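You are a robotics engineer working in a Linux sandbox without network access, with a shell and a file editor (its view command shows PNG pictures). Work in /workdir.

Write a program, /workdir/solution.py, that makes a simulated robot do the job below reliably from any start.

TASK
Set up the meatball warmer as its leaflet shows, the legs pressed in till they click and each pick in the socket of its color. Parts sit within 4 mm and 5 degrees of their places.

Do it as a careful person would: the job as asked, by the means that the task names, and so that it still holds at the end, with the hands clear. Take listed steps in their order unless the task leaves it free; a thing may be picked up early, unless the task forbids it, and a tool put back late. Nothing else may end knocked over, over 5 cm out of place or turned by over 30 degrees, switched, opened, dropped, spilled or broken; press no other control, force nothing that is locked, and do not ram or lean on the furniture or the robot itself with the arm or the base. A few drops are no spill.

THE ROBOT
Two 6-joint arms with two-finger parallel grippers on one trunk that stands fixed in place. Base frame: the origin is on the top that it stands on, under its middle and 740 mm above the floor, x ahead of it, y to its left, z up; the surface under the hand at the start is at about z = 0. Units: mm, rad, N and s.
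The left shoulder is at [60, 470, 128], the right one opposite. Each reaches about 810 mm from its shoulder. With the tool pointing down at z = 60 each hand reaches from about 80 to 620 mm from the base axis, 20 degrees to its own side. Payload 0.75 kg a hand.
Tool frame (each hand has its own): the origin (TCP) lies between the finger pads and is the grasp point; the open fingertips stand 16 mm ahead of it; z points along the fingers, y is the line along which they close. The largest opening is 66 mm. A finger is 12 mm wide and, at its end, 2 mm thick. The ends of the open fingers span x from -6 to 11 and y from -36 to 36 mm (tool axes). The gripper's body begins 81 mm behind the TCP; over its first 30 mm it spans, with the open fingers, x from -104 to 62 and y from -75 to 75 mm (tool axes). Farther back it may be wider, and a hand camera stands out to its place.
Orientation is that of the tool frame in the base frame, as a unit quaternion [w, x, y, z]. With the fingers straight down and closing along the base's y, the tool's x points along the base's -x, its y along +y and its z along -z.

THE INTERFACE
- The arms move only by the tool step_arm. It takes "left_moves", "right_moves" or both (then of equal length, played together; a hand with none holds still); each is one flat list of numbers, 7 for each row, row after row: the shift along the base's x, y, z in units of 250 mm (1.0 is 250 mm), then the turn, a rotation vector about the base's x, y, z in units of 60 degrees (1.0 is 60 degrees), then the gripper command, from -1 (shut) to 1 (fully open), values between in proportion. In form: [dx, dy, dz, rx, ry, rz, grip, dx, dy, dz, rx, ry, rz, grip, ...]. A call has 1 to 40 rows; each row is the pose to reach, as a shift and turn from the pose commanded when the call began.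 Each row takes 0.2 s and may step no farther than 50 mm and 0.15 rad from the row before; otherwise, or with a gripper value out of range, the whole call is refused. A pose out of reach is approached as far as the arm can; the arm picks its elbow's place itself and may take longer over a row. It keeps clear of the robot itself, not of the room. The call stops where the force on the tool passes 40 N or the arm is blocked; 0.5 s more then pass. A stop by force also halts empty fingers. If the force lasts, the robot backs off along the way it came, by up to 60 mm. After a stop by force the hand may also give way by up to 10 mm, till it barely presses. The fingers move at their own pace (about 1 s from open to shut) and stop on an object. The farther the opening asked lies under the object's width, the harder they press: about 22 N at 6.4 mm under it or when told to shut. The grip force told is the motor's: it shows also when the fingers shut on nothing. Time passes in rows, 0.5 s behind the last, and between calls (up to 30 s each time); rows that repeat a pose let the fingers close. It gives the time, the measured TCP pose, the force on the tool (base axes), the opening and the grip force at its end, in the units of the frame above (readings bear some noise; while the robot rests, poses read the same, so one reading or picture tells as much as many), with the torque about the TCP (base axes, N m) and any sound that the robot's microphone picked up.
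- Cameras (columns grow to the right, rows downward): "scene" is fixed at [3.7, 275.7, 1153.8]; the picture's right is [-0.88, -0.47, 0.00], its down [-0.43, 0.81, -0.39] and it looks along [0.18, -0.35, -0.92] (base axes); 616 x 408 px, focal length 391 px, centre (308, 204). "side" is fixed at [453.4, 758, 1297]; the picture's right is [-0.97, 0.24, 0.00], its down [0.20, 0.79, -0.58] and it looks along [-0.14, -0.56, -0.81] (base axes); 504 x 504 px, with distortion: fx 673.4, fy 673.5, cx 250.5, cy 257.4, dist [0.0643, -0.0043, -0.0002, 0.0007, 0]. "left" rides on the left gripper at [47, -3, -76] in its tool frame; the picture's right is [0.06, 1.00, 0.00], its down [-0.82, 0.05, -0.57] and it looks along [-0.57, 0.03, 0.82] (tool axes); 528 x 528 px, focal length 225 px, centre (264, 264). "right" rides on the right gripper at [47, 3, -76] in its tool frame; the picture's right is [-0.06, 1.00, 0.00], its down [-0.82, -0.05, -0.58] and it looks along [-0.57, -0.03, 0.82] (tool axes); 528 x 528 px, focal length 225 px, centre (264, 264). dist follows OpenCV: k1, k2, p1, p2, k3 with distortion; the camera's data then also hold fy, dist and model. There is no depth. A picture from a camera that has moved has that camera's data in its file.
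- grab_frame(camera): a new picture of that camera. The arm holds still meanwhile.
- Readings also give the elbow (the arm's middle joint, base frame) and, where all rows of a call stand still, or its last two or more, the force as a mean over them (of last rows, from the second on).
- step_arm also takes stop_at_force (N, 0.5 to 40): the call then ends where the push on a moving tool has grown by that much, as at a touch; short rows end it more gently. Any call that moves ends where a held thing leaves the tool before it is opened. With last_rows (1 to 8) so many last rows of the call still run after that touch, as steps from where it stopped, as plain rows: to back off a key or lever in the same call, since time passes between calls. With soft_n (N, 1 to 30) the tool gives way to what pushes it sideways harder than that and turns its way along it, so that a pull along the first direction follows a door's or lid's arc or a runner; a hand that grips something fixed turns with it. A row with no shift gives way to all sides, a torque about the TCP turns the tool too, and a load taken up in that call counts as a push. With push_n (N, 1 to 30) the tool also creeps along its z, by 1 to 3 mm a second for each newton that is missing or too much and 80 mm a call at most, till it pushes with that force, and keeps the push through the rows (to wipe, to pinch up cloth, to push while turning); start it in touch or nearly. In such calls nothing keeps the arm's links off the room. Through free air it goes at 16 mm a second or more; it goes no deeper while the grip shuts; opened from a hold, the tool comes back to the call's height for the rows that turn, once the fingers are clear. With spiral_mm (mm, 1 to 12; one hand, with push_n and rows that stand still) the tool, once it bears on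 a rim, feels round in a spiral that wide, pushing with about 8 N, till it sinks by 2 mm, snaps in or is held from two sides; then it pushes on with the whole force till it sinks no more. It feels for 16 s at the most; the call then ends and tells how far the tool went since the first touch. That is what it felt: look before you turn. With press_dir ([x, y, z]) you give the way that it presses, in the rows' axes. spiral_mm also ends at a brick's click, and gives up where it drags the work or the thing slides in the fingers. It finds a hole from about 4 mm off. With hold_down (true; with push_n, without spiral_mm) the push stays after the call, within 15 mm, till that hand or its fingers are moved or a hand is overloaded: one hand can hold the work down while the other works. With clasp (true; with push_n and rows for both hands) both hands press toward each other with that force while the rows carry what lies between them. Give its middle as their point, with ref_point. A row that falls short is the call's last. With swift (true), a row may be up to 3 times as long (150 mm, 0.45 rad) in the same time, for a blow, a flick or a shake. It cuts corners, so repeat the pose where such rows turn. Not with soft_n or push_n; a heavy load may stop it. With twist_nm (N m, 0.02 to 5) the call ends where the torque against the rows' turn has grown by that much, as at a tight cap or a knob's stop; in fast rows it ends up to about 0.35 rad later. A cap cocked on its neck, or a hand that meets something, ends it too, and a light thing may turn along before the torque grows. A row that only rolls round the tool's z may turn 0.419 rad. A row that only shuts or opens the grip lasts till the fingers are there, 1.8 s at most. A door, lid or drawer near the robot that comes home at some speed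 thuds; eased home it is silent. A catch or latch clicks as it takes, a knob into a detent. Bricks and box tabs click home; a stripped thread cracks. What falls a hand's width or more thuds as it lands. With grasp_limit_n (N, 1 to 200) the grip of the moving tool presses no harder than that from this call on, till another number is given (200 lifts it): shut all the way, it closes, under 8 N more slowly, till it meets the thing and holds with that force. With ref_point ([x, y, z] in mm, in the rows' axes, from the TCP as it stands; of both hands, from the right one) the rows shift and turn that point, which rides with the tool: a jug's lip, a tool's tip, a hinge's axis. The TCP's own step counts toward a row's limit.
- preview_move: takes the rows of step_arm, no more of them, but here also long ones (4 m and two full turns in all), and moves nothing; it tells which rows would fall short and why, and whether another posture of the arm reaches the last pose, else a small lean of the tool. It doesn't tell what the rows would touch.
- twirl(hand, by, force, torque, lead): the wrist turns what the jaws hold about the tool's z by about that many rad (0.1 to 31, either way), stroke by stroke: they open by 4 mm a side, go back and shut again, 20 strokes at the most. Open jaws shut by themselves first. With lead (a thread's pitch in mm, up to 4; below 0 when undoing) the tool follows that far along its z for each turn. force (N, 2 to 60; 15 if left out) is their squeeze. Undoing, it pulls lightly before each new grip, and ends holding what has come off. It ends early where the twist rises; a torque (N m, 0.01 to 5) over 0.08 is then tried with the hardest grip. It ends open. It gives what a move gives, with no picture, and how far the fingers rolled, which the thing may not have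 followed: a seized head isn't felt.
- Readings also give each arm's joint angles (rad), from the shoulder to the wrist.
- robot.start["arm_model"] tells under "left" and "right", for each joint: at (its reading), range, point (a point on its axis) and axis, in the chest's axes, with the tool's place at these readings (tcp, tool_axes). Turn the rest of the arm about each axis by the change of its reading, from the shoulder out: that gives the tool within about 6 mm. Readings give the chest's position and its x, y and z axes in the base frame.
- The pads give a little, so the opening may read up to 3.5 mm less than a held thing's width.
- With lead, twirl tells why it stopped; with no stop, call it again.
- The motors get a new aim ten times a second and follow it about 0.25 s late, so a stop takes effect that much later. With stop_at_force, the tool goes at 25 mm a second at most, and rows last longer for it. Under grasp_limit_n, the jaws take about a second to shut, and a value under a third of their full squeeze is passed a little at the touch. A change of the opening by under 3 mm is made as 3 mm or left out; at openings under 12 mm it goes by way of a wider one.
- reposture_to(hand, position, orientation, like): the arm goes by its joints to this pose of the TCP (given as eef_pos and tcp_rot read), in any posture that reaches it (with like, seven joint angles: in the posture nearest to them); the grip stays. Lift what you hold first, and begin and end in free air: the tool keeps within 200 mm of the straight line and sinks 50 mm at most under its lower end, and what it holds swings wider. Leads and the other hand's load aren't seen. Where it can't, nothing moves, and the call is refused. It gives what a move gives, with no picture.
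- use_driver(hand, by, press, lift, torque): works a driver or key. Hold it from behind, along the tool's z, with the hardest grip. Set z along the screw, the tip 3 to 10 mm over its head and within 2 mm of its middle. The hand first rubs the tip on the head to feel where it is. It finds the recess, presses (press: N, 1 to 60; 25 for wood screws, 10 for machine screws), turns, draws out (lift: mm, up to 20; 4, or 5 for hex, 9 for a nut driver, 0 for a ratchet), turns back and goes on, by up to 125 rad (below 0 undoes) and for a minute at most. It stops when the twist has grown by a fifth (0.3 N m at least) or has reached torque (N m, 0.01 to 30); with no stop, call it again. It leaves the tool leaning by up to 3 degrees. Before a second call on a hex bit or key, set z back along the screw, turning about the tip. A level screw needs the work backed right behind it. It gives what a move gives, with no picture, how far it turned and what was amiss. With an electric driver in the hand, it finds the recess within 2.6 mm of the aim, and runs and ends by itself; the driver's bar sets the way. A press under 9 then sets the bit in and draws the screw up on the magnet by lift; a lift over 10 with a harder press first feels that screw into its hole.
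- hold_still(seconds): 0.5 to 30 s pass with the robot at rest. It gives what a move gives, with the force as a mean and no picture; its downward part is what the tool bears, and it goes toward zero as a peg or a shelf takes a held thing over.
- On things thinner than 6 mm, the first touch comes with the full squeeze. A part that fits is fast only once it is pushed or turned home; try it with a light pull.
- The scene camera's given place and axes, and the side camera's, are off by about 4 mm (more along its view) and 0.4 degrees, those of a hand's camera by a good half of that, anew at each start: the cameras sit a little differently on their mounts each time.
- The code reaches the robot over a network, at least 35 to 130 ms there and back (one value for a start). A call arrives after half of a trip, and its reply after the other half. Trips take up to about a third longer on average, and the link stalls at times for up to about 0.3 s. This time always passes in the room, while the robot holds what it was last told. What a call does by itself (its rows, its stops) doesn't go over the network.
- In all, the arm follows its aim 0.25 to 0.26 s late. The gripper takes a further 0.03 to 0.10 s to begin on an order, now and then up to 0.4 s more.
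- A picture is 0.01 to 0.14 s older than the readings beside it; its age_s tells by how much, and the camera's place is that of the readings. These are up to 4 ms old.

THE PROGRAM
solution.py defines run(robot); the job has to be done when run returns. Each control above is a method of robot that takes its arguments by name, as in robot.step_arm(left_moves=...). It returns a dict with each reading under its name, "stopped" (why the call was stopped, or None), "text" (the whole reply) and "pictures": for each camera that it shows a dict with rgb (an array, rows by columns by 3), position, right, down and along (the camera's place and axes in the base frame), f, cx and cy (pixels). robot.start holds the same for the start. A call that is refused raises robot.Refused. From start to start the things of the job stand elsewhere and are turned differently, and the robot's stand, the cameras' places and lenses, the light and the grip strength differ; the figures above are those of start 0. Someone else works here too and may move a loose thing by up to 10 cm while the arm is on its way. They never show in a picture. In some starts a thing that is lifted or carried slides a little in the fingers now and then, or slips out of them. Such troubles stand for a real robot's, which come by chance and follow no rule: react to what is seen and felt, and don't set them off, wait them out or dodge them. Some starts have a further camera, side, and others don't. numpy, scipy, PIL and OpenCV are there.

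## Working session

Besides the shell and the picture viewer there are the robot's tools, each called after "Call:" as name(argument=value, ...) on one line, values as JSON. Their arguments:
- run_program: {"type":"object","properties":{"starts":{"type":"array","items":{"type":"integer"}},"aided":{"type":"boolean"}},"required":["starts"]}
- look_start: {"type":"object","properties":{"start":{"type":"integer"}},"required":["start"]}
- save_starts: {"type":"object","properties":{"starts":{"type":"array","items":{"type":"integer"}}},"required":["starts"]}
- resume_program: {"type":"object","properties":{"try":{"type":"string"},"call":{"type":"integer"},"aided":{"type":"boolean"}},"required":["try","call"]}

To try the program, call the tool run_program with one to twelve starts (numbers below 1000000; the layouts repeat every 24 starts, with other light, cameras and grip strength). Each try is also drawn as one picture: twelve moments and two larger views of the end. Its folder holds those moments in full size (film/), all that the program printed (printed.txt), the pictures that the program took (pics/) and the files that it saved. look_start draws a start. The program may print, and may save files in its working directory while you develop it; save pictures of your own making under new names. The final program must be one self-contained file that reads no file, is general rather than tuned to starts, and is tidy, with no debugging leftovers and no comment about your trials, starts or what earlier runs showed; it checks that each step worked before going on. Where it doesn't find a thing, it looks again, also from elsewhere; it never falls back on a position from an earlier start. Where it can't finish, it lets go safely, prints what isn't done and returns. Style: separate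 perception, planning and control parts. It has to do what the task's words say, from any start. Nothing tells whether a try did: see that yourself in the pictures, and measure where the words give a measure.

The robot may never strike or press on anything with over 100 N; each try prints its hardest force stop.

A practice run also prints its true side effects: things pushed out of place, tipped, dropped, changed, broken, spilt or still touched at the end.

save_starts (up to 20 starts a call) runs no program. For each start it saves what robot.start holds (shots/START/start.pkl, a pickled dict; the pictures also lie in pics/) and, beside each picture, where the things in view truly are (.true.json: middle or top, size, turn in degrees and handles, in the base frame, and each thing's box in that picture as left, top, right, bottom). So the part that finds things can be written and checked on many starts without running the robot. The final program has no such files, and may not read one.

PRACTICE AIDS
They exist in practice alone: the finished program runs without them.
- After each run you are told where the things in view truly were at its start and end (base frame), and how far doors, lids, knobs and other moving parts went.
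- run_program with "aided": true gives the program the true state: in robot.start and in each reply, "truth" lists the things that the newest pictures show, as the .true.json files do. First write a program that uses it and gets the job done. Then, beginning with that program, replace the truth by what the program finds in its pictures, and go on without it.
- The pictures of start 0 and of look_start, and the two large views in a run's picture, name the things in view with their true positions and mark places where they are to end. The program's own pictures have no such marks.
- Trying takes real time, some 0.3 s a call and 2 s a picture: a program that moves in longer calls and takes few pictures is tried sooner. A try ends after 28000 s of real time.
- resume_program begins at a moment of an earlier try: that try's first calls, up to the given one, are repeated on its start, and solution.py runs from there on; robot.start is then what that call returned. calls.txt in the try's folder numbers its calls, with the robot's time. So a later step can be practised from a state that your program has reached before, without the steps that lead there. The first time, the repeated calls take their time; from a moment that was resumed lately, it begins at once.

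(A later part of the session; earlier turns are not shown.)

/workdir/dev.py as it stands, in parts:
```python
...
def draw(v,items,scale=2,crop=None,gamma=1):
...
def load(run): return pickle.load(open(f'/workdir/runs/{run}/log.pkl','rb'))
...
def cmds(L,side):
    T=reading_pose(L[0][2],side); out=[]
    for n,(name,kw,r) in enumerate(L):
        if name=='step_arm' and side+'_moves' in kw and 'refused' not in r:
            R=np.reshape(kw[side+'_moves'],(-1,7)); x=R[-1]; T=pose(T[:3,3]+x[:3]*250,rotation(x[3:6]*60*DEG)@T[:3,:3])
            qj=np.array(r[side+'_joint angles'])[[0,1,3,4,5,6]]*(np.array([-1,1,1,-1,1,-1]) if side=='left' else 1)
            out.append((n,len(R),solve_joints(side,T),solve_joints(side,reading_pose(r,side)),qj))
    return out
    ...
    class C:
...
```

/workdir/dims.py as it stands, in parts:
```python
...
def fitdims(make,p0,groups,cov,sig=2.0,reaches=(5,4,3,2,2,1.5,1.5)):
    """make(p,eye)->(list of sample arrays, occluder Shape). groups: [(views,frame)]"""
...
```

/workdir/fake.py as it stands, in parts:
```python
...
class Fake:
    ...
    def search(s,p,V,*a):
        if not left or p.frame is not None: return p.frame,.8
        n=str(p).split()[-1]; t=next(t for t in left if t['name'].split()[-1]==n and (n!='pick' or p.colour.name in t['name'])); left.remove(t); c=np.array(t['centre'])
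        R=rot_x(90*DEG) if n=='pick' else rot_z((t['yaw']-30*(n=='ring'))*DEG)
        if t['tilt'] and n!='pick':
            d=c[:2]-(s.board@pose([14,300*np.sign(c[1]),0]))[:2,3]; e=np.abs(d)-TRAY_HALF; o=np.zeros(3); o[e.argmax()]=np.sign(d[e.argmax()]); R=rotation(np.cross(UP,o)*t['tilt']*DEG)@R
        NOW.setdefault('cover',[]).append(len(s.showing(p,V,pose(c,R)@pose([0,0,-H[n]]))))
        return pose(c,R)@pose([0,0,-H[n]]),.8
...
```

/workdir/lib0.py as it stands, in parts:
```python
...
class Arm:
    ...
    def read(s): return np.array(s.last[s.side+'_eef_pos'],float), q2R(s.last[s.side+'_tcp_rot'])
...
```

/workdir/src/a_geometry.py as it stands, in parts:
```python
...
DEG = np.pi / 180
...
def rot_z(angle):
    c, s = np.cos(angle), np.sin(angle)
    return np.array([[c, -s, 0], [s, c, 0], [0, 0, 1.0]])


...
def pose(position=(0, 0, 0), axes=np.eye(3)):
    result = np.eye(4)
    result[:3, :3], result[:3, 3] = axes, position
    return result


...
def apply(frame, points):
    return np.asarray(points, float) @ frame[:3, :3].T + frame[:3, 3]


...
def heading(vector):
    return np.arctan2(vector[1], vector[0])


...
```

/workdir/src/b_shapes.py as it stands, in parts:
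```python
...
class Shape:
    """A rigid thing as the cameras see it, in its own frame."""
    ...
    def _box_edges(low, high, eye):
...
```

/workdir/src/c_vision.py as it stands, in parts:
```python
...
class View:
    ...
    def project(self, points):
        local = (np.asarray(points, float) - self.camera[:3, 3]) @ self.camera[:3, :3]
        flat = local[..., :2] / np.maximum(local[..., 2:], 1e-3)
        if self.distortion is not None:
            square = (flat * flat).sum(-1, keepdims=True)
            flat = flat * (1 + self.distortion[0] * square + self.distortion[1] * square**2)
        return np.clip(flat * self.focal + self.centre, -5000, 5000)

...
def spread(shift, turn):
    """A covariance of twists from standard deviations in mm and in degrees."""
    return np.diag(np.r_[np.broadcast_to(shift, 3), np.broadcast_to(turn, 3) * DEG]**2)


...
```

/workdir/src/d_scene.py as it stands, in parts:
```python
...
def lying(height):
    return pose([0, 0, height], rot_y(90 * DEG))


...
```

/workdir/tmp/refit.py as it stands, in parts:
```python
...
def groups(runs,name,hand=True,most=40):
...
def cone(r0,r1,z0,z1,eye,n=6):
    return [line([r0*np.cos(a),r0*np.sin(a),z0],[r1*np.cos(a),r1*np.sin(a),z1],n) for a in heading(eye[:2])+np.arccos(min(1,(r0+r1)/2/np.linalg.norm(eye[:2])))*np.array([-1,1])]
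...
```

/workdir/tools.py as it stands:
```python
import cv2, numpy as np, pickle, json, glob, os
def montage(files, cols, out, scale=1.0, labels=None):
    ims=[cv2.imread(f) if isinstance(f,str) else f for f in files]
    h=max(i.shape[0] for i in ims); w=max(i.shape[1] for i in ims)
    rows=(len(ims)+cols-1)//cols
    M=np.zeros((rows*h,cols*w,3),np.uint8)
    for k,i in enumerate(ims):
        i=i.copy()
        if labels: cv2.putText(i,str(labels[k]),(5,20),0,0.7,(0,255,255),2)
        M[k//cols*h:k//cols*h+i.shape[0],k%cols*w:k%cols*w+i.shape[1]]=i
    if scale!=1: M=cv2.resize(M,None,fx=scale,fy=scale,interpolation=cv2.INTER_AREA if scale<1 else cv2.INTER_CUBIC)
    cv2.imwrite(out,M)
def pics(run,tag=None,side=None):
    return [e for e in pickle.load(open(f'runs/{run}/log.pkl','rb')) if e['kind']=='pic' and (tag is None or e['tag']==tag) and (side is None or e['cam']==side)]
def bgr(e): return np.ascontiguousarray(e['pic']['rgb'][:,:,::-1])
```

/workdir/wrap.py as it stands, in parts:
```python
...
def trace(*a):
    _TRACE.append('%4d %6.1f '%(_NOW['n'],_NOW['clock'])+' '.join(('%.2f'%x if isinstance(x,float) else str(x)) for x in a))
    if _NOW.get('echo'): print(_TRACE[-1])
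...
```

View /workdir/tmp/v.png

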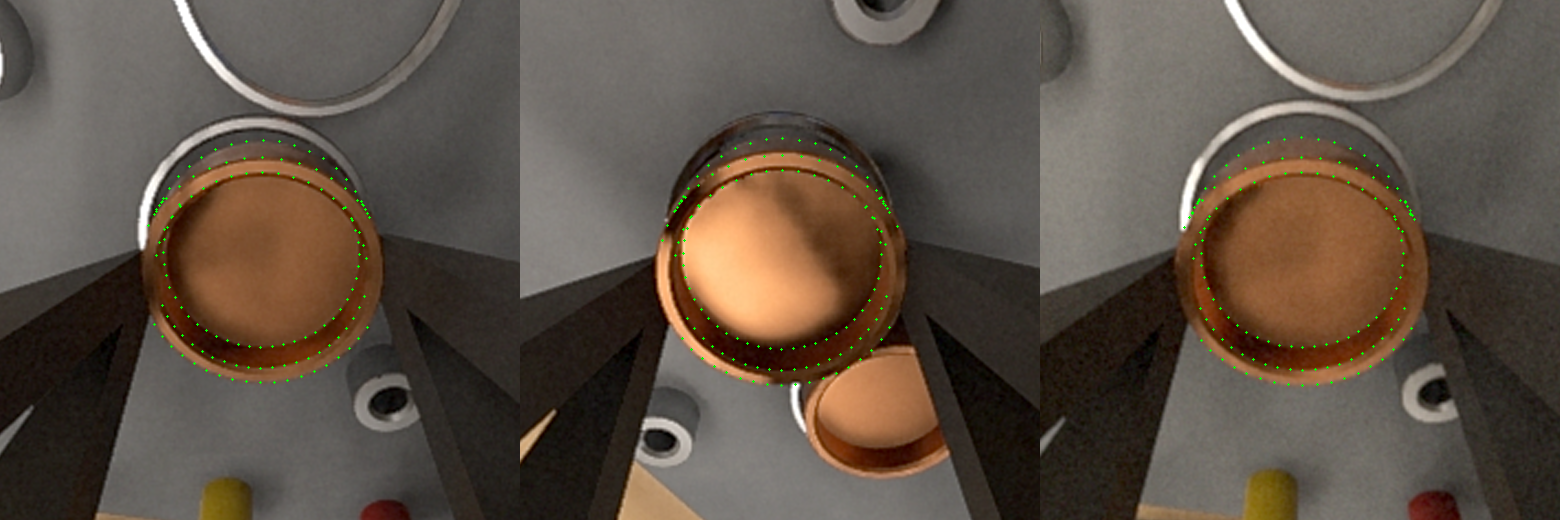

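```bash
cd /workdir && cat > tmp/r1.py <<'EOF'
exec(open('tmp/refit.py').read())
G=groups(['012_start2','012_start22','012_start14'],'pick'); F=[]; 
for V,f,t in G:
    if t=='free' and len(V)==3 and abs(f[2,2])<.2:
        c=apply(f,[0,0,90]); ground=10.3 if c[1]<-200 and c[0]>200 else 0
        g=pose([c[0],c[1],ground+5.9],rot_z(heading(f[:,2])))@pose([-90,0,0])@lying(0); F.append((V,g)); print(c,end='')
print(len(F))
def make(p,eye):
    w=p['w']; lo,hi=np.array([-w,-w,p['z0']]),np.array([w,w,p['z1']]); L=[]
    for l in Shape._box_edges(np.array([-5.7,-5.7,75]),np.array([5.7,5.7,124.3]),eye):
        l=l.copy(); l[:,:2]*=w/5.7; l[:,2]=p['z0']+(l[:,2]-75)/49.3*(p['z1']-p['z0']); L.append(l)
    L+=cone(p['r'],p['r'],10,73,eye,20)+cone(p['r0'],p['r1'],1,6,eye,5)
    return L,Shape([],[],[(lo,hi)])
c=spread([.4,1,.3],[1,.2,.2])
sh,items=fitdims(make,dict(w=5.75,z0=75,z1=124.3,r=1.5,r0=.4,r1=1.4),F[:9],c,1.0,(3,2,2,1.5,1.5))
ims=[]
for v,f,g in items[2:9:3]:
    im=draw(v,[(sh,f)],5,None,.7); raw=cv2.resize((255*(v.rgb[:,:,::-1]/255.)**.7).astype(np.uint8),None,fx=5,fy=5,interpolation=cv2.INTER_CUBIC)
    for z in (6,100):
        u=np.clip((v.project(apply(f,[0,0,z]))*5).astype(int),[110,200],[2530,2440]); ims.append(im[u[1]-200:u[1]+200,u[0]-110:u[0]+110])
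montage(ims,6,'tmp/v.png')
EOF
python3 tmp/r1.py | grep -v "^  pose" | cut -c1-420
```

```text
[ 351.59 -348.11   16.26][171.58  43.64   8.28][291.26 103.97  20.53][ 391.34 -348.3    16.42][ 471.31 -348.79   16.6 ][ 469.87 -348.28   17.64][ 463.49 -346.44   17.48][ 270.96 -347.38   16.13][ 431.57 -348.27   15.66][ 311.01 -347.68   15.84][ 361.42 -349.8    15.31][172.28  43.5    7.28][ 407.03 -347.84   16.73][ 289.52 -347.41   19.42][173.21  42.18   7.12][ 345.8  -400.61   15.02][174.01  14.67   5.79][ 386.46 -
{'w': (5.66, 0.02), 'z0': (75.11, 0.13), 'z1': (124.27, 0.12), 'r': (1.38, 0.02), 'r0': (0.65, 0.08), 'r1': (1.15, 0.08)} [0.48 0.67 0.74 0.55 0.67 0.57 0.71 0.24 0.44 0.58 0.69 0.84 0.53 0.61 0.79 0.55 0.63 0.8  0.58 0.65 0.78 0.56 0.66 0.68 0.6  0.64 0.83]
```

View /workdir/tmp/v.png

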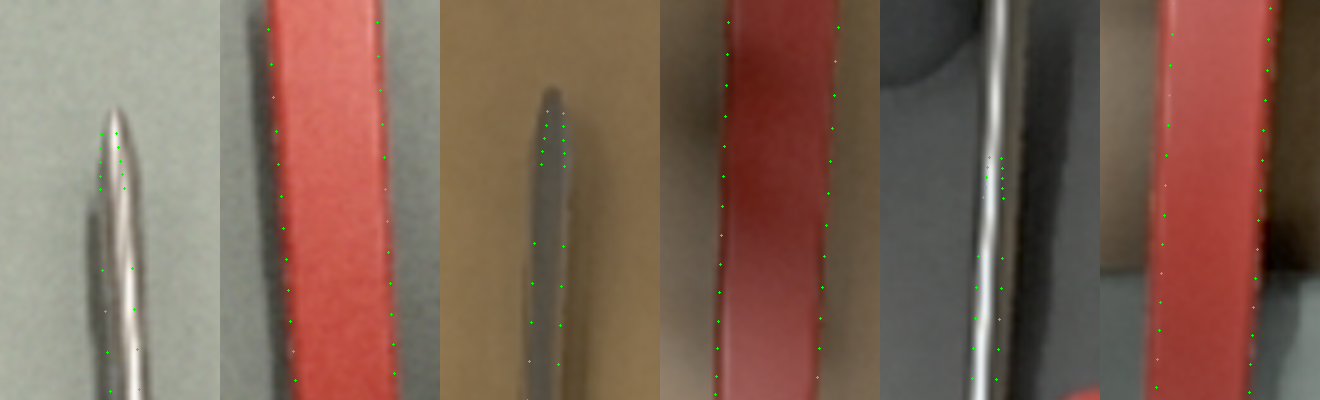

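```bash
cd /workdir && cat > tmp/hs.py <<'EOF'
import re,sys,glob,numpy as np
np.set_printoptions(precision=2,suppress=True)
R=[]
for f in glob.glob('/workdir/runs/%s_start*/trace.txt'%sys.argv[1]):
    L=open(f).read().split('\n')
    for i,l in enumerate(L):
        m=re.search(r'home_in (\d+) \[([^\]]*)\]',l)
        if m: R.append([int(m[1]),*map(float,m[2].split()),any('lower' in x for x in L[i+1:i+3])])
R=np.array(R)
for k,name in ((0,'take'),(1,'put')):
    A=R[R[:,4]==k]; e=np.hypot(A[:,1],A[:,2]); print(name,len(A),'calls',np.bincount(A[:,0].astype(int)),'lateral pct50/90/max',np.percentile(e,[50,90,100]),'z',np.percentile(A[:,3],[0,10,50,90,100]))
EOF
python3 tmp/hs.py 012; cat > tmp/land.py <<'EOF'
import sys; sys.path.insert(0,'/workdir')
from dev import *
run=sys.argv[1].replace('s','_start'); L=load(run); C=[c for c in cmds(L,sys.argv[2]) if int(sys.argv[3])<=c[0]<=int(sys.argv[4])]
for a,b in zip(C,C[1:]): print(b[0],b[1],'dcmd',(b[2]-a[2])[:3]/DEG,'dq',(b[3]-a[3])[:3]/DEG,'cmd-q',(b[2]-b[3])[:3]/DEG)
EOF
grep -n "home_in [67]" runs/012_start14/trace.txt | cut -c1-70; python3 tmp/land.py 012s14 left 660 672
```

```text
take 81 calls [ 0  0  0 68  8  4  1] lateral pct50/90/max [0.58 1.06 1.58] z [-3.1  1.1  2.2  2.9  4.1]
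put 80 calls [ 0  0 20 25  6  7 15  7] lateral pct50/90/max [0.5  0.91 4.53] z [-2.7  -0.61  1.1   3.23  7.5 ]
128: 276  407.0     home_in 6 [0.2 0.4 0. ] [-0.  -0.1  0. ]
459: 584  849.6     home_in 6 [-0.9  0.8  1.3] [0.3 0.  0. ]
542: 662  965.6     home_in 6 [-1.5  0.5 -3.1] [-0.   0.2 -0.1]
661 1 dcmd [-0.01 -0.03  0.02] dq [-0.07 -0.07 -0.  ] cmd-q [0.33 0.55 3.8 ]
662 1 dcmd [ 0.21  1.84 -0.3 ] dq [-0.05 -0.02  0.63] cmd-q [0.59 2.42 2.87]
663 1 dcmd [0.09 0.12 0.37] dq [0.08 0.03 0.23] cmd-q [0.59 2.51 3.01]
664 2 dcmd [0.   0.15 0.73] dq [-0.06 -0.08  0.8 ] cmd-q [0.66 2.74 2.95]
665 1 dcmd [-0.23 -1.19 -0.15] dq [-0.02  0.01 -0.13] cmd-q [0.45 1.53 2.93]
666 1 dcmd [0. 0. 0.] dq [-0.02  0.01 -0.03] cmd-q [0.47 1.52 2.96]
667 15 dcmd [-0.02  0.24 -9.03] dq [  0.01   0.65 -11.67] cmd-q [0.43 1.11 5.6 ]
668 1 dcmd [0. 0. 0.] dq [0. 0. 0.] cmd-q [0.43 1.11 5.6 ]
670 9 dcmd [13.23 -8.72 11.15] dq [14.44 -7.72  9.57] cmd-q [-0.78  0.11  7.18]
```

```bash
cd /workdir && wc src/* && cat src/a_geometry.py src/b_shapes.py
```

```text
  179   789  6081 src/a_geometry.py
  208  1441 10515 src/b_shapes.py
  294  1712 15200 src/c_vision.py
  267  1536 13410 src/d_scene.py
  287  1842 15088 src/e_planning.py
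  117   568  5306 src/f_control.py
  297  1308 13027 src/g_job.py
 1649  9196 78627 total
"""Sets up the meatball warmer: cups, tea lights, legs, ring, pot, lid and picks, in that order.

Both arms are first calibrated against the warmer's board. Every part is then found by fitting a
model of its edges to the hand cameras' pictures, taken with a planned grasp, measured again in
the fingers, set into its place and checked there.

Lengths are in mm. A pose is a 4 x 4 matrix; a twist is a shift followed by a rotation vector.
"""
from dataclasses import dataclass, field
from functools import cached_property, partial
from itertools import islice, product

import cv2
import numpy as np
from scipy.optimize import least_squares, linear_sum_assignment
from scipy.spatial.transform import Rotation

# --------------------------------------------------------------------------------------------
# Geometry and kinematics
# --------------------------------------------------------------------------------------------

DEG = np.pi / 180
UP = np.array([0.0, 0.0, 1.0])
DOWN = np.diag([-1.0, 1.0, -1.0])


def rot_x(angle):
    c, s = np.cos(angle), np.sin(angle)
    return np.array([[1.0, 0, 0], [0, c, -s], [0, s, c]])


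def rot_y(angle):
    c, s = np.cos(angle), np.sin(angle)
    return np.array([[c, 0, s], [0, 1.0, 0], [-s, 0, c]])


def rot_z(angle):
    c, s = np.cos(angle), np.sin(angle)
    return np.array([[c, -s, 0], [s, c, 0], [0, 0, 1.0]])


def rotation(vector):
    return cv2.Rodrigues(np.array(vector, float))[0]


def rotation_vector(matrix):
    return Rotation.from_matrix(matrix).as_rotvec()


def pose(position=(0, 0, 0), axes=np.eye(3)):
    result = np.eye(4)
    result[:3, :3], result[:3, 3] = axes, position
    return result


def inverse(frame):
    return pose(-frame[:3, 3] @ frame[:3, :3], frame[:3, :3].T)


def apply(frame, points):
    return np.asarray(points, float) @ frame[:3, :3].T + frame[:3, 3]


def from_twist(twist):
    return pose(twist[:3], rotation(twist[3:]))


def to_twist(frame):
    return np.r_[frame[:3, 3], rotation_vector(frame[:3, :3])]


def shifted(frame, shift):
    return pose(frame[:3, 3] + shift, frame[:3, :3])


def raised(frame, height):
    return shifted(frame, UP * height)


def turned(frame, angle):
    """The frame turned about its own z."""
    return frame @ pose(axes=rot_z(angle))


def unit(vector):
    return vector / (np.linalg.norm(vector, axis=-1, keepdims=True) + 1e-12)


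def wrap(angle, period=2 * np.pi):
    return (angle + period / 2) % period - period / 2


def heading(vector):
    return np.arctan2(vector[1], vector[0])


def tilt_of(frame):
    return np.arccos(np.clip(frame[2, 2], -1, 1))


def swing(start, end):
    """The smallest rotation that takes one direction into another."""
    axis = np.cross(start, end)
    return rotation(unit(axis) * np.arctan2(np.linalg.norm(axis), start @ end))


def levelled(frame):
    return pose(frame[:3, 3], swing(frame[:3, 2], UP) @ frame[:3, :3])


def flat_distance(a, b):
    return np.linalg.norm(a[:2, 3] - b[:2, 3])


def tool_axes(yaw, lean=0.0):
    """Fingers down, then leaning away from the hand camera, towards the heading yaw."""
    return rot_z(yaw) @ rot_y(-lean) @ DOWN


SHOULDERS = {"left": np.array([60.0, 470, 128]), "right": np.array([60.0, -470, 128])}
UPPER_ARM = np.array([60.0, 0, 300])
FOREARM, HAND = 300.0, 199.8
MAX_OPENING = 66.0
# Narrower than the true ranges: clear of the stops, the stretched elbow and the straight wrist.
JOINT_LOW = np.array([-1.6, -1.7, 0.45, -2.9, 0.25, -2.95])
JOINT_HIGH = np.array([1.6, 1.15, 3.0, 2.9, 2.1, 2.95])
WAIST_INWARD = 1.315


def forward(side, joints):
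    """The tool's pose at these six joint angles."""
    upper = rot_z(joints[0]) @ rot_y(joints[1])
    fore = upper @ rot_y(joints[2])
    axes = fore @ rot_z(joints[3]) @ rot_y(joints[4]) @ rot_z(joints[5])
    return pose(SHOULDERS[side] + upper @ UPPER_ARM + FOREARM * fore[:, 2] + HAND * axes[:, 2], axes)


def solve_joints(side, tool):
    """Joint angles for a tool pose, elbow up; the arm is stretched where the pose is too far."""
    wrist = tool[:3, 3] - HAND * tool[:3, 2] - SHOULDERS[side]
    upper, kink = np.linalg.norm(UPPER_ARM), np.arctan2(UPPER_ARM[0], UPPER_ARM[2])
    bend = np.arccos(np.clip((wrist @ wrist - upper**2 - FOREARM**2) / (2 * upper * FOREARM), -1, 1))
    waist = heading(wrist)
    shoulder = (np.arctan2(np.hypot(wrist[0], wrist[1]), wrist[2]) - kink
                - np.arctan2(FOREARM * np.sin(bend), upper + FOREARM * np.cos(bend)))
    rest = (rot_z(waist) @ rot_y(shoulder + bend + kink)).T @ tool[:3, :3]
    return np.array([waist, shoulder, bend + kink, heading(rest[:, 2]),
                     np.arccos(np.clip(rest[2, 2], -1, 1)), np.arctan2(rest[2, 1], -rest[2, 0])])


def joint_room(joints):
    """How far the joints are from the nearest of their limits; below zero, beyond one."""
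    return min((joints - JOINT_LOW).min(), (JOINT_HIGH - joints).min())


def forearm_frame(side, joints):
    """A frame at the elbow whose z runs along the forearm."""
    upper = rot_z(joints[0]) @ rot_y(joints[1])
    return pose(SHOULDERS[side] + upper @ UPPER_ARM, upper @ rot_y(joints[2]))


def straight(start, end):
    """A stroke: a pose for each share of the way, from 0 to 1."""
    turn = rotation_vector(end[:3, :3] @ start[:3, :3].T)
    return lambda share: pose(start[:3, 3] + share * (end[:3, 3] - start[:3, 3]),
                              rotation(share * turn) @ start[:3, :3])


def steps_between(a, b, shift, turn):
    """How many steps of this size it takes from one pose to another."""
    angle = np.arccos(np.clip((np.sum(a[:3, :3] * b[:3, :3]) - 1) / 2, -1, 1))
    return max(np.linalg.norm(a[:3, 3] - b[:3, 3]) / shift, angle / turn)


def waypoints(stroke, shift, turn):
    """Poses along a stroke that begin and end gently and lie no farther apart than given."""
    rough = [stroke(share) for share in np.linspace(0, 1, 7)]
    count = int(np.ceil(9 * max(steps_between(a, b, shift, turn) for a, b in zip(rough, rough[1:])) - 1e-3))
    return [stroke(share**2 * (3 - 2 * share)) for share in np.linspace(0, 1, count + 1)[1:]]


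# --------------------------------------------------------------------------------------------
# Perception: models of the parts
# --------------------------------------------------------------------------------------------

def edge_circle(x, y, z, radius, contrast=0):
    """Edge samples (point, tangent, contrast); contrast is 1 if brighter inside, -1 if darker."""
    count = int(np.clip(radius * 2.2, 8, 64))
    angle = (np.arange(count) + 0.5) * 2 * np.pi / count
    c, s, zero = np.cos(angle), np.sin(angle), np.zeros(count)
    return np.c_[x + radius * c, y + radius * s, zero + z, -s, c, zero, zero + contrast]


def edge_line(start, end, count=None):
    start, end = np.array(start, float), np.array(end, float)
    count = count or int(np.clip(np.linalg.norm(end - start) / 3.5, 2, 20))
    along = (np.arange(count)[:, None] + 0.5) / count
    return np.c_[start + along * (end - start), np.tile(unit(end - start), (count, 1)), np.zeros(count)]


def disc_points(z, radii, count=12):
    angle = np.arange(count) * 2 * np.pi / count
    return np.vstack([np.c_[r * np.cos(angle + k), r * np.sin(angle + k), np.full(count, z)]
                      for k, r in enumerate(radii)])


def spread_round(radius, count):
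    return [radius * rot_z(2 * np.pi * k / count)[:2, 0] for k in range(count)]


@dataclass(eq=False)
class Shape:
    """A rigid thing as the cameras see it, in its own frame."""
    lines: list = field(default_factory=list)   # edge samples that don't depend on the viewpoint
    tubes: list = field(default_factory=list)   # upright: x, y, inner and outer radius, bottom, top
    boxes: list = field(default_factory=list)   # lowest and highest corner

    def edges(self, eye):
        """The edge samples that can be seen from a point."""
        samples = list(self.lines)
        for tube in self.tubes:
            samples += self._flanks(tube, eye)
        for low, high in self.boxes:
            samples += self._box_edges(np.array(low, float), np.array(high, float), eye)
        samples = np.vstack(samples)
        return samples[~self.hides(samples[:, :3], eye)]

    def hides(self, points, eye, slack=0.35):
        """Which points the thing covers, seen from the eye."""
        hidden = np.zeros(len(points), bool)
        rays = eye - points + 1e-9
        for x, y, inner, outer, bottom, top in self.tubes:
            ends = (np.array([[bottom + slack], [top - slack]]) - points[:, 2]) / rays[:, 2]
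            enter, leave = np.sort(np.clip(ends, 0, 1), axis=0)
            offset, flat = points[:, :2] - [x, y], rays[:, :2]
            nearest = np.clip(-(offset * flat).sum(1) / (flat * flat).sum(1), enter, leave)
            near, first, last = (np.linalg.norm(offset + t[:, None] * flat, axis=1)
                                 for t in (nearest, enter, leave))
            through_wall = np.maximum(first, last) > inner + slack if inner else True
            hidden |= (leave > enter) & (near < outer - slack) & through_wall
        for low, high in self.boxes:
            a, b = (np.add(low, slack) - points) / rays, (np.subtract(high, slack) - points) / rays
            hidden |= np.maximum(np.minimum(a, b).max(1), 0) < np.minimum(np.maximum(a, b).min(1), 1)
        return hidden

    def distance(self, points):
        """How far each point is from the thing; below zero inside it."""
        gaps = []
        for x, y, inner, outer, bottom, top in self.tubes:
            radius = np.hypot(points[:, 0] - x, points[:, 1] - y)
            gaps.append([np.maximum(radius - outer, inner - radius if inner else -outer),
                         np.maximum(bottom - points[:, 2], points[:, 2] - top), np.full(len(points), -1e3)])
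        for low, high in self.boxes:
            gaps.append(np.maximum(low - points, points - high).T)
        gaps = np.array(gaps)
        return (np.sqrt((np.maximum(gaps, 0)**2).sum(1)) + np.minimum(gaps.max(1), 0)).min(0)

    @cached_property
    def skin(self):
        """Points spread over the thing's outside."""
        points = [edge_circle(x, y, z, outer)[::2, :3] for x, y, _, outer, bottom, top in self.tubes
                  for z in np.linspace(bottom, top, 2 + int((top - bottom) / 25))]
        for low, high in self.boxes:
            points.append(list(product(*(np.linspace(a, b, 3) for a, b in zip(low, high)))))
        return np.vstack(points)

    @cached_property
    def centre(self):
        return (self.skin.min(0) + self.skin.max(0)) / 2

    @cached_property
    def radius(self):
        return np.linalg.norm(self.skin - self.centre, axis=1).max()

    @staticmethod
    def _flanks(tube, eye):
        x, y, _, radius, bottom, top = tube
        offset = eye[:2] - [x, y]
        distance = np.linalg.norm(offset)
        if top - bottom < 8 or distance < 1.3 * radius:
            return []
        angles = heading(offset) + np.arccos(radius / distance) * np.array([-1, 1])
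        return [edge_line([*foot, bottom + 1], [*foot, top - 1])
                for foot in np.c_[x + radius * np.cos(angles), y + radius * np.sin(angles)]]

    @staticmethod
    def _box_edges(low, high, eye):
        lines = []
        facing, corner = np.array([eye < low, eye > high]), np.array([low, high])
        for along, a, b in ((0, 1, 2), (1, 2, 0), (2, 0, 1)):
            for i, j in ((0, 0), (0, 1), (1, 0), (1, 1)):
                if facing[i, a] != facing[j, b]:
                    ends = corner.copy()
                    ends[:, a], ends[:, b] = corner[i, a], corner[j, b]
                    lines.append(edge_line(*ends))
        return lines


def finger_shape(opening):
    """The outlines of both fingertips, in the tool's frame."""
    lines = []
    for side in (-1, 1):
        tip, toe, heel, back = (np.array([[8.6, 1.5, 16.05], [-1.4, 0, 16.2], [-26.3, 6.9, -52.3],
                                          [15.5, 17.7, -19.7]]) + [0, opening / 2, 0]) * [1, side, 1]
        end = np.array([tip[0], toe[1], tip[2]])
        lines += [edge_line(toe + 0.05 * (heel - toe), toe + 0.8 * (heel - toe)),
                  edge_line(tip + 0.08 * (back - tip), back, 20),
                  edge_line(end + 0.15 * (toe - end), toe + 0.15 * (end - toe), 6)]
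    return Shape(lines)


def hand_shape(opening):
    """Boxes round the fingers, the gripper's body, its camera and the wrist."""
    boxes = [((-25, -75, -105), (30, 75, -75)), ((30, -25, -100), (62, 25, -66)),
             ((-108, -25, -140), (-25, 25, -95)), ((-32, -32, -230), (32, 32, -105))]
    for front, back in ((0, 7), (7, 18), (18, 36), (36, 62), (62, 91)):
        low, high = max(-1.4 - 0.37 * back, -30), min(8.6 + 0.2 * back, 26)
        inside, outside = opening / 2, opening / 2 + min(1.5 + 0.45 * back, 24)
        boxes += [((low, inside, 16.2 - back), (high, outside, 16.2 - front)),
                  ((low, -outside, 16.2 - back), (high, -inside, 16.2 - front))]
    return Shape(boxes=boxes)


def hand_spheres(opening):
    """Spheres (x, y, z, radius) that fill the hand, its bulky end with room to spare."""
    spheres = [[x, y, -92, 24] for x in (-10, 15) for y in (-58, -25, 25, 58)]
    spheres += [[50, -10, -80, 24], [50, 10, -80, 24], [-84, 0, -122, 34], [-45, 0, -122, 34]]
    spheres += [[0, 0, z, 40] for z in (-140, -180, -215)]
    for back in (1, 3.5, 7, 11, 16, 23, 32, 43, 56, 72):
        radius = min(0.75 + 0.24 * back, 12)
        across = np.linspace(-1.6 - 0.37 * back + radius, 8.8 + 0.2 * back - radius, 3)
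        spheres += [[x, side * (opening / 2 + radius), 16.2 - back, radius] for x in across for side in (-1, 1)]
    return np.array(spheres)


# The board's frame: on the table under its middle, x away from the lettering.
BOARD_HALF, BOARD_TOP = np.array([89.8, 134.8]), 20.0
CUP_SEATS = [np.array([8.0, y]) for y in (27, -27)]
LEG_SEATS, LEG_SOCKET_TOP = spread_round(66, 3), 34.4
PICK_SEATS, PICK_SOCKET_TOP = [np.array([x, y]) for y in (-115.0, 115.0) for x in (55, 0, -55)], 48.5


def board_shape():
    corners = [[*(BOARD_HALF * sign), BOARD_TOP] for sign in ((1, 1), (-1, 1), (-1, -1), (1, -1))]
    shape = Shape([edge_line(corners[k - 1], corners[k]) for k in range(4)])
    for seat in CUP_SEATS:
        shape.lines += [edge_circle(*seat, 24.3, 26.45, 1)[::2], edge_circle(*seat, 24.3, 24.4, -1)[::2]]
    for seat in LEG_SEATS:
        shape.lines += [edge_circle(*seat, LEG_SOCKET_TOP, 9.3, 1), edge_circle(*seat, 33.5, 4.7, -1)]
        shape.tubes.append((*seat, 4.7, 9.3, 27, LEG_SOCKET_TOP))
    for seat in PICK_SEATS:
        shape.lines += [edge_circle(*seat, PICK_SOCKET_TOP, 8.4), edge_circle(*seat, 46.4, 2.3, -1)]
        shape.tubes.append((*seat, 5.5, 8.4, BOARD_TOP, PICK_SOCKET_TOP))
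    return shape


BOARD = board_shape()

TRAY_HALF, TRAY_TOP = np.array([164.0, 128.8]), 10.0
TRAY = Shape([edge_line([*(TRAY_HALF * a), TRAY_TOP], [*(TRAY_HALF * b), TRAY_TOP], 40)
              for a, b in (((1, 1), (-1, 1)), ((-1, 1), (-1, -1)), ((-1, -1), (1, -1)))])

CUP = Shape([edge_circle(0, 0, z, radius) for z, radius in ((13.6, 22.9), (11.5, 19.9), (4.3, 19.9), (0.3, 22.8))],
            [(0, 0, 19.9, 22.8, 6, 13.5), (0, 0, 19.9, 22.8, 0, 7), (0, 0, 0, 22.8, 0, 4.2)])
TEA_LIGHT = Shape([edge_circle(0, 0, 20.6, 18.9), edge_circle(0, 0, 0, 18.9)], [(0, 0, 0, 18.9, 0, 20.6)])
LEG = Shape([edge_circle(0, 0, z, radius) for z, radius in ((70.6, 2), (62.5, 7.4), (10.5, 7.4))],
            [(0, 0, 0, 3.3, 61, 70), (0, 0, 0, 7.4, 10.5, 62.5), (0, 0, 0, 4.2, 0, 11)])
LID = Shape([edge_circle(0, 0, z, radius) for z, radius in ((9.1, 58.85), (42.4, 12), (30.3, 13.8))],
            [(0, 0, 0, 13.8, 30, 40.5), (0, 0, 0, 58.5, 7, 9), (0, 0, 0, 53, 0, 7), (0, 0, 0, 42, 9, 15),
             (0, 0, 0, 24, 15, 21)])
POT = Shape([edge_circle(0, 0, 69.2, 57.5, 1), edge_circle(0, 0, 69.2, 55, -1), edge_circle(0, 0, 9.7, 56.9)],
            [(0, 0, 55, 57.8, 10, 69), (0, 0, 0, 56.8, 9.7, 12), (0, 0, 0, 41, 0, 7)],
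            [((57, -15.6, 51), (77.8, 15.6, 60)), ((-77.8, -15.6, 51), (-57, 15.6, 60))])
PICK = Shape([], [(0, 0, 0, 1.6, 2, 76)], [((-5.75, -5.75, 75), (5.75, 5.75, 124.3))])


def ring_shape():
    shape = Shape([edge_circle(0, 0, z, radius) for z, radius in ((9, 60.25), (9, 43.8), (1.9, 42.4), (0, 60.25))],
                  [(0, 0, 42.4, 60.2, 0, 7.5)])
    for lug in LEG_SEATS:
        rim = edge_circle(*lug, 8.8, 10.3)
        shape.lines += [rim[np.linalg.norm(rim[:, :2], axis=1) > 61], edge_circle(*lug, 8.8, 5.7)]
        shape.tubes.append((*lug, 4.2, 10.3, 0, 7.5))
    return shape


RING = ring_shape()
```

```bash
cd /workdir && cat src/c_vision.py
```

```text
# --------------------------------------------------------------------------------------------
# Perception: pictures and model fitting
# --------------------------------------------------------------------------------------------

def camera_pose(picture):
    """Where a picture's camera is said to be."""
    u, _, v = np.linalg.svd(np.array([picture["right"], picture["down"], picture["along"]], float).T)
    return pose(picture["position"], u @ v)


class View:
    """A picture with the pose of its camera and the part of it that is free to use."""
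    DIRECTIONS = 8

    def __init__(self, picture, camera=None):
        self.rgb = np.asarray(picture["rgb"])
        self.camera = camera_pose(picture) if camera is None else camera
        self.focal = np.array([picture["f"], picture.get("fy", picture["f"])])
        self.centre = np.array([picture["cx"], picture["cy"]]) - 0.5
        self.distortion = picture.get("dist")
        self.tone = cv2.GaussianBlur(np.sqrt(self.rgb.astype(np.float32) + 8), (0, 0), 0.7)
        self.free = np.zeros(self.rgb.shape[:2], np.uint8)
        self.free[3:-3, 3:-3] = 1
        self.grey = np.ones(3)
        self.blockers = []
        self.side = self.joints = self.tool = None     # of the arm that carries the camera
        self.correction = pose()                       # from where the arm was thought to be
        self._edge_maps = None

    def correct(self, correction):
        self.camera, self.tool, self.correction = (correction @ frame for frame in
                                                   (self.camera, self.tool, self.correction))

    def project(self, points):
        local = (np.asarray(points, float) - self.camera[:3, 3]) @ self.camera[:3, :3]
        flat = local[..., :2] / np.maximum(local[..., 2:], 1e-3)
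        if self.distortion is not None:
            square = (flat * flat).sum(-1, keepdims=True)
            flat = flat * (1 + self.distortion[0] * square + self.distortion[1] * square**2)
        return np.clip(flat * self.focal + self.centre, -5000, 5000)

    def index(self, pixels):
        height, width = self.free.shape
        whole = np.rint(pixels).astype(int)
        return np.clip(whole[..., 1], 0, height - 1), np.clip(whole[..., 0], 0, width - 1)

    def sees(self, points):
        """Which points lie in the free part of the picture, behind none of the known things."""
        seen = self.free[self.index(self.project(points))] > 0
        for shape, frame in self.blockers:
            back = inverse(frame)
            seen &= ~shape.hides(apply(back, points), apply(back, self.camera[:3, 3]), -0.8)
        return seen

    def mask_fingers(self, opening):
        for side in (-1, 1):
            tip = [[10, -1, 17], [-3, -1, 17], [-29, 5, -53], [17, 19, -20], [-29, 30, -53], [23, 30, -40]]
            root = [[x, y, z] for x in (-28, 26) for y in (6, 45) for z in (-45, -70)]
            for corners in (tip, root):
                points = apply(self.tool, (np.array(corners) + [0, opening / 2, 0]) * [1, side, 1])
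                cv2.fillConvexPoly(self.free, cv2.convexHull(self.project(points).astype(np.int32)), 0)

    def colours(self, points):
        """The colours at these points, as shares of those of the board's grey top."""
        return (np.maximum(self.tone[self.index(self.project(points))]**2 - 8, 0) + 3) / self.grey

    def edge_maps(self):
        """Per direction, how near each pixel is to an edge that runs across it."""
        if self._edge_maps is None:
            soft = cv2.GaussianBlur(self.tone, (0, 0), 0.8)
            across, down = cv2.Sobel(soft, -1, 1, 0) / 8, cv2.Sobel(soft, -1, 0, 1) / 8
            maps = []
            for angle in np.arange(self.DIRECTIONS) * np.pi / self.DIRECTIONS:
                slope = np.linalg.norm(across * float(np.cos(angle)) + down * float(np.sin(angle)), axis=2)
                near = cv2.dilate(slope**2 / (slope**2 + 0.1), np.ones((2, 2)))
                maps.append(cv2.GaussianBlur(near, (0, 0), 1.3) * self.free)
            self._edge_maps = np.array(maps)
        return self._edge_maps

    def outline(self, shape, frame):
        """A shape's edge samples with their pixels and their normals in the picture."""
        samples = shape.edges(apply(inverse(frame), self.camera[:3, 3]))
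        points = apply(frame, samples[:, :3])
        pixels = self.project(points)
        tangents = unit(self.project(points + 0.1 * samples[:, 3:6] @ frame[:3, :3].T) - pixels)
        return samples, pixels, np.c_[-tangents[:, 1], tangents[:, 0]]

    def match(self, shape, frame, reach):
        """For each sample in sight, the likeliest edge within reach pixels along its normal."""
        samples, pixels, normals = self.outline(shape, frame)
        seen = self.sees(apply(frame, samples[:, :3]))
        samples, pixels, normals = samples[seen], pixels[seen], normals[seen]
        if not seen.any():
            return Matches(self, samples[:, :3], pixels, normals, np.zeros(0), np.zeros(0), len(seen))
        steps = np.arange(-reach - 0.5, reach + 0.6, 0.5)
        profile = 0
        for aside in (-1, 0, 1):
            start = pixels + aside * normals[:, ::-1] * [1, -1]
            grid = (start[:, None] + steps[None, :, None] * normals[:, None]).astype(np.float32)
            profile = profile + cv2.remap(self.tone, grid[..., 0], grid[..., 1], cv2.INTER_CUBIC,
                                          borderMode=cv2.BORDER_REPLICATE) / 3
        steps, slope = steps[1:-1], profile[:, 2:] - profile[:, :-2]
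        strength = np.where(samples[:, 6:] * slope.sum(2) > 0, 0, np.linalg.norm(slope, axis=2))
        peak = np.zeros(strength.shape, bool)
        peak[:, 1:-1] = (strength[:, 1:-1] >= strength[:, :-2]) & (strength[:, 1:-1] > strength[:, 2:])
        merit = peak * strength / (strength + 1) * np.exp(-(steps / reach)**2)
        row, best = np.arange(len(merit)), np.clip(merit.argmax(1), 1, len(steps) - 2)
        before, at, after = (strength[row, best + k] for k in (-1, 0, 1))
        miss = steps[best] + 0.25 * np.clip((before - after) / (before - 2 * at + after - 1e-9), -1, 1)
        weight = peak[row, best] * at**2 / (at**2 + 0.2)
        return Matches(self, samples[:, :3], pixels + miss[:, None] * normals, normals, weight, miss, len(seen))


@dataclass
class Matches:
    view: View
    points: np.ndarray
    pixels: np.ndarray
    normals: np.ndarray
    weights: np.ndarray
    misses: np.ndarray
    expected: int

    def linearise(self, frame):
        """Misses in pixels, and how they change with a twist of the frame."""
        points = apply(frame, self.points)
        pixels = self.view.project(points)
        slope = np.stack([((self.view.project(points + 0.05 * axis) - pixels) * self.normals).sum(1) / 0.05
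                          for axis in frame[:3, :3].T], axis=1)
        return ((pixels - self.pixels) * self.normals).sum(1), np.c_[slope, np.cross(self.points, slope)]


@dataclass
class Fit:
    frame: np.ndarray
    score: float              # the share of the edges in sight that were found
    in_sight: float           # the share of the edges that were in sight
    information: np.ndarray


def spread(shift, turn):
    """A covariance of twists from standard deviations in mm and in degrees."""
    return np.diag(np.r_[np.broadcast_to(shift, 3), np.broadcast_to(turn, 3) * DEG]**2)


def about(pivot, twists):
    """Twists of a frame, from twists given in a pivot frame that rides on it."""
    shifts, turns = twists[:, :3] @ pivot[:3, :3].T, twists[:, 3:] @ pivot[:3, :3].T
    return np.c_[shifts + np.cross(pivot[:3, 3], turns), turns]


def refine(views, shape, frame, prior, covariance, reaches=(5, 3, 2, 2)):
    """Moves a shape onto the edges near it, held back by a prior pose."""
    stiffness = np.linalg.inv(covariance)
    information = np.zeros((6, 6))
    for reach in reaches:
        matches = [view.match(shape, frame, reach) for view in views]
        for _ in range(3):
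            miss, slope = (np.concatenate(parts) for parts in zip(*(m.linearise(frame) for m in matches)))
            weight = np.concatenate([m.weights for m in matches]) / (1 + (4 * miss / reach)**2) * 4 / reach
            information = slope.T @ (weight[:, None] * slope)
            pull = slope.T @ (weight * miss) + stiffness @ to_twist(inverse(prior) @ frame)
            frame = frame @ from_twist(-np.linalg.solve(information + stiffness, pull))
    matches = [view.match(shape, frame, 2) for view in views]
    seen = sum(len(m.weights) for m in matches)
    found = sum((m.weights * np.exp(-m.misses**2)).sum() for m in matches)
    return Fit(frame, found / (seen + 4), seen / sum(m.expected for m in matches), information)


def rough_scores(views, shape, frame, twists):
    """How well a shape lies on edges at many poses near one frame."""
    turns = Rotation.from_rotvec(twists[:, 3:]).as_matrix()
    total, count = np.zeros(len(twists)), np.zeros(len(twists))
    expected = 0
    for view in views:
        samples, _, normals = view.outline(shape, frame)
        keep = np.linspace(0, len(samples) - 1, min(len(samples), 160)).astype(int)
        direction = np.rint(heading(normals[keep].T) / np.pi * view.DIRECTIONS).astype(int) % view.DIRECTIONS
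        points = samples[keep, :3] @ turns.transpose(0, 2, 1) + twists[:, None, :3]
        index = view.index(view.project(apply(frame, points)))
        total += view.edge_maps()[(direction, *index)].sum(1)
        count += view.free[index].sum(1)
        expected += len(keep)
    return total / (count + 0.15 * expected)


def track(views, shape, prior, covariance, tries=1500, starts=4, pivot=pose()):
    """The best fit of a shape within the given uncertainty round a pose."""
    random = np.random.default_rng(0)
    root = about(pivot, np.linalg.cholesky(covariance).T)
    covariance = root.T @ root
    twists = random.normal(size=(tries, 6)) @ root
    for scale in (0.35, 0.15, 0):
        best = twists[np.argsort(-rough_scores(views, shape, prior, twists))[:16]]
        twists = np.repeat(best, 30, axis=0) + scale * random.normal(size=(480, 6)) @ root
    frames = [prior] + [prior @ from_twist(twist) for twist in best[::16 // starts]]
    fits = [refine(views, shape, frame, prior, covariance) for frame in frames]
    stiffness = np.linalg.inv(covariance)

    def merit(fit):
        away = to_twist(inverse(prior) @ fit.frame)
        return fit.score - 0.002 * away @ stiffness @ away
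    return max(fits, key=merit)


# --------------------------------------------------------------------------------------------
# Perception: calibration of the arms against the board
# --------------------------------------------------------------------------------------------

class Calibration:
    """The board's pose and the errors of both arms, from all hand pictures of the board.

    The unknowns are the board's x, y and yaw and, for each arm, six joint offsets, a shift of the
    hand and a turn of the camera on it.
    """
    ARM_SPREAD = np.r_[np.array([1.2, 0.4, 0.4, 3, 3, 3]) * DEG, 0.7, 0.7, 0.7, np.full(3, 0.15 * DEG)]
    SPREAD = np.r_[10, 10, 1.5 * DEG, ARM_SPREAD, ARM_SPREAD]
    SLICES = {"left": slice(3, 15), "right": slice(15, 27)}
    NOISE = spread(0.25, 0.07)

    def __init__(self, mounts):
        self.said_mounts, self.mounts = dict(mounts), dict(mounts)
        self.prior, self.values = np.zeros(len(self.SPREAD)), np.zeros(len(self.SPREAD))
        self.covariance = np.diag(self.SPREAD**2)
        self.sightings = []

    def expect_board(self, board):
        self.prior[:3] = self.values[:3] = *board[:2, 3], heading(board[:, 0])

    def fit_mount(self, side, pictures, readings):
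        """Finds where the camera sits on the hand from the open fingers in its pictures."""
        said = from_twist(np.mean([to_twist(inverse(tool) @ camera_pose(picture))
                                   for picture, tool in zip(pictures, readings)], axis=0))
        fingers = track([View(picture, said) for picture in pictures], finger_shape(MAX_OPENING), pose(),
                        spread(3, 0.02), starts=2)
        self.said_mounts[side], self.mounts[side] = said, inverse(fingers.frame) @ said

    def view(self, side, picture, opening):
        """A hand camera's picture at its true pose."""
        joints = solve_joints(side, camera_pose(picture) @ inverse(self.said_mounts[side]))
        view = View(picture, self.camera(side, joints))
        view.side, view.joints, view.tool = side, joints, self.tool(side, joints)
        view.mask_fingers(opening)
        return view

    def learn(self, view):
        """Looks for the board in a hand camera's view and, if it is there, learns from it."""
        fit = track([view], BOARD, self.board(), self._board_uncertainty(view.side, view.joints), tries=4000)
        if fit.score > 0.5:
            self._add(view.side, view.joints, inverse(view.camera) @ fit.frame, fit.information)
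        return fit.score > 0.5

    def board(self, values=None):
        x, y, yaw = (self.values if values is None else values)[:3]
        return pose([x, y, 0], rot_z(yaw))

    def tool(self, side, joints, values=None):
        """The true pose of the tool at these joint readings."""
        errors = (self.values if values is None else values)[self.SLICES[side]]
        return forward(side, joints + errors[:6]) @ pose(errors[6:9])

    def joints(self, side, tool):
        """The joint readings at which the tool truly has this pose."""
        errors = self.values[self.SLICES[side]]
        return solve_joints(side, tool @ pose(-errors[6:9])) - errors[:6]

    def camera(self, side, joints, values=None):
        errors = (self.values if values is None else values)[self.SLICES[side]]
        return self.tool(side, joints, values) @ self.mounts[side] @ pose(axes=rotation(errors[9:]))

    def _board_uncertainty(self, side, joints):
        """The covariance of where the board appears to a hand camera."""
        def appears(values):
            return inverse(self.camera(side, joints, values)) @ self.board(values)
        back = inverse(appears(self.values))
        slope = np.array([to_twist(back @ appears(self.values + step)) / step.sum()
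                          for step in np.diag(self.SPREAD * 1e-3)]).T
        return slope @ self.covariance @ slope.T + 4 * self.NOISE

    def _add(self, side, joints, seen, information):
        """Takes in the board's pose as seen in a camera's frame."""
        error = np.linalg.inv(information + 1e-6 * np.eye(6)) + self.NOISE
        self.sightings.append((side, joints, inverse(seen), np.linalg.cholesky(np.linalg.inv(error)).T))
        result = least_squares(self._misses, self.values, x_scale=self.SPREAD, loss="soft_l1", f_scale=2.5,
                               max_nfev=8)
        self.values, self.covariance = result.x, np.linalg.inv(result.jac.T @ result.jac)

    def _misses(self, values):
        board = self.board(values)
        misses = [weight @ to_twist(back @ inverse(self.camera(side, joints, values)) @ board)
                  for side, joints, back, weight in self.sightings]
        return np.concatenate([(values - self.prior) / self.SPREAD, *misses])
```

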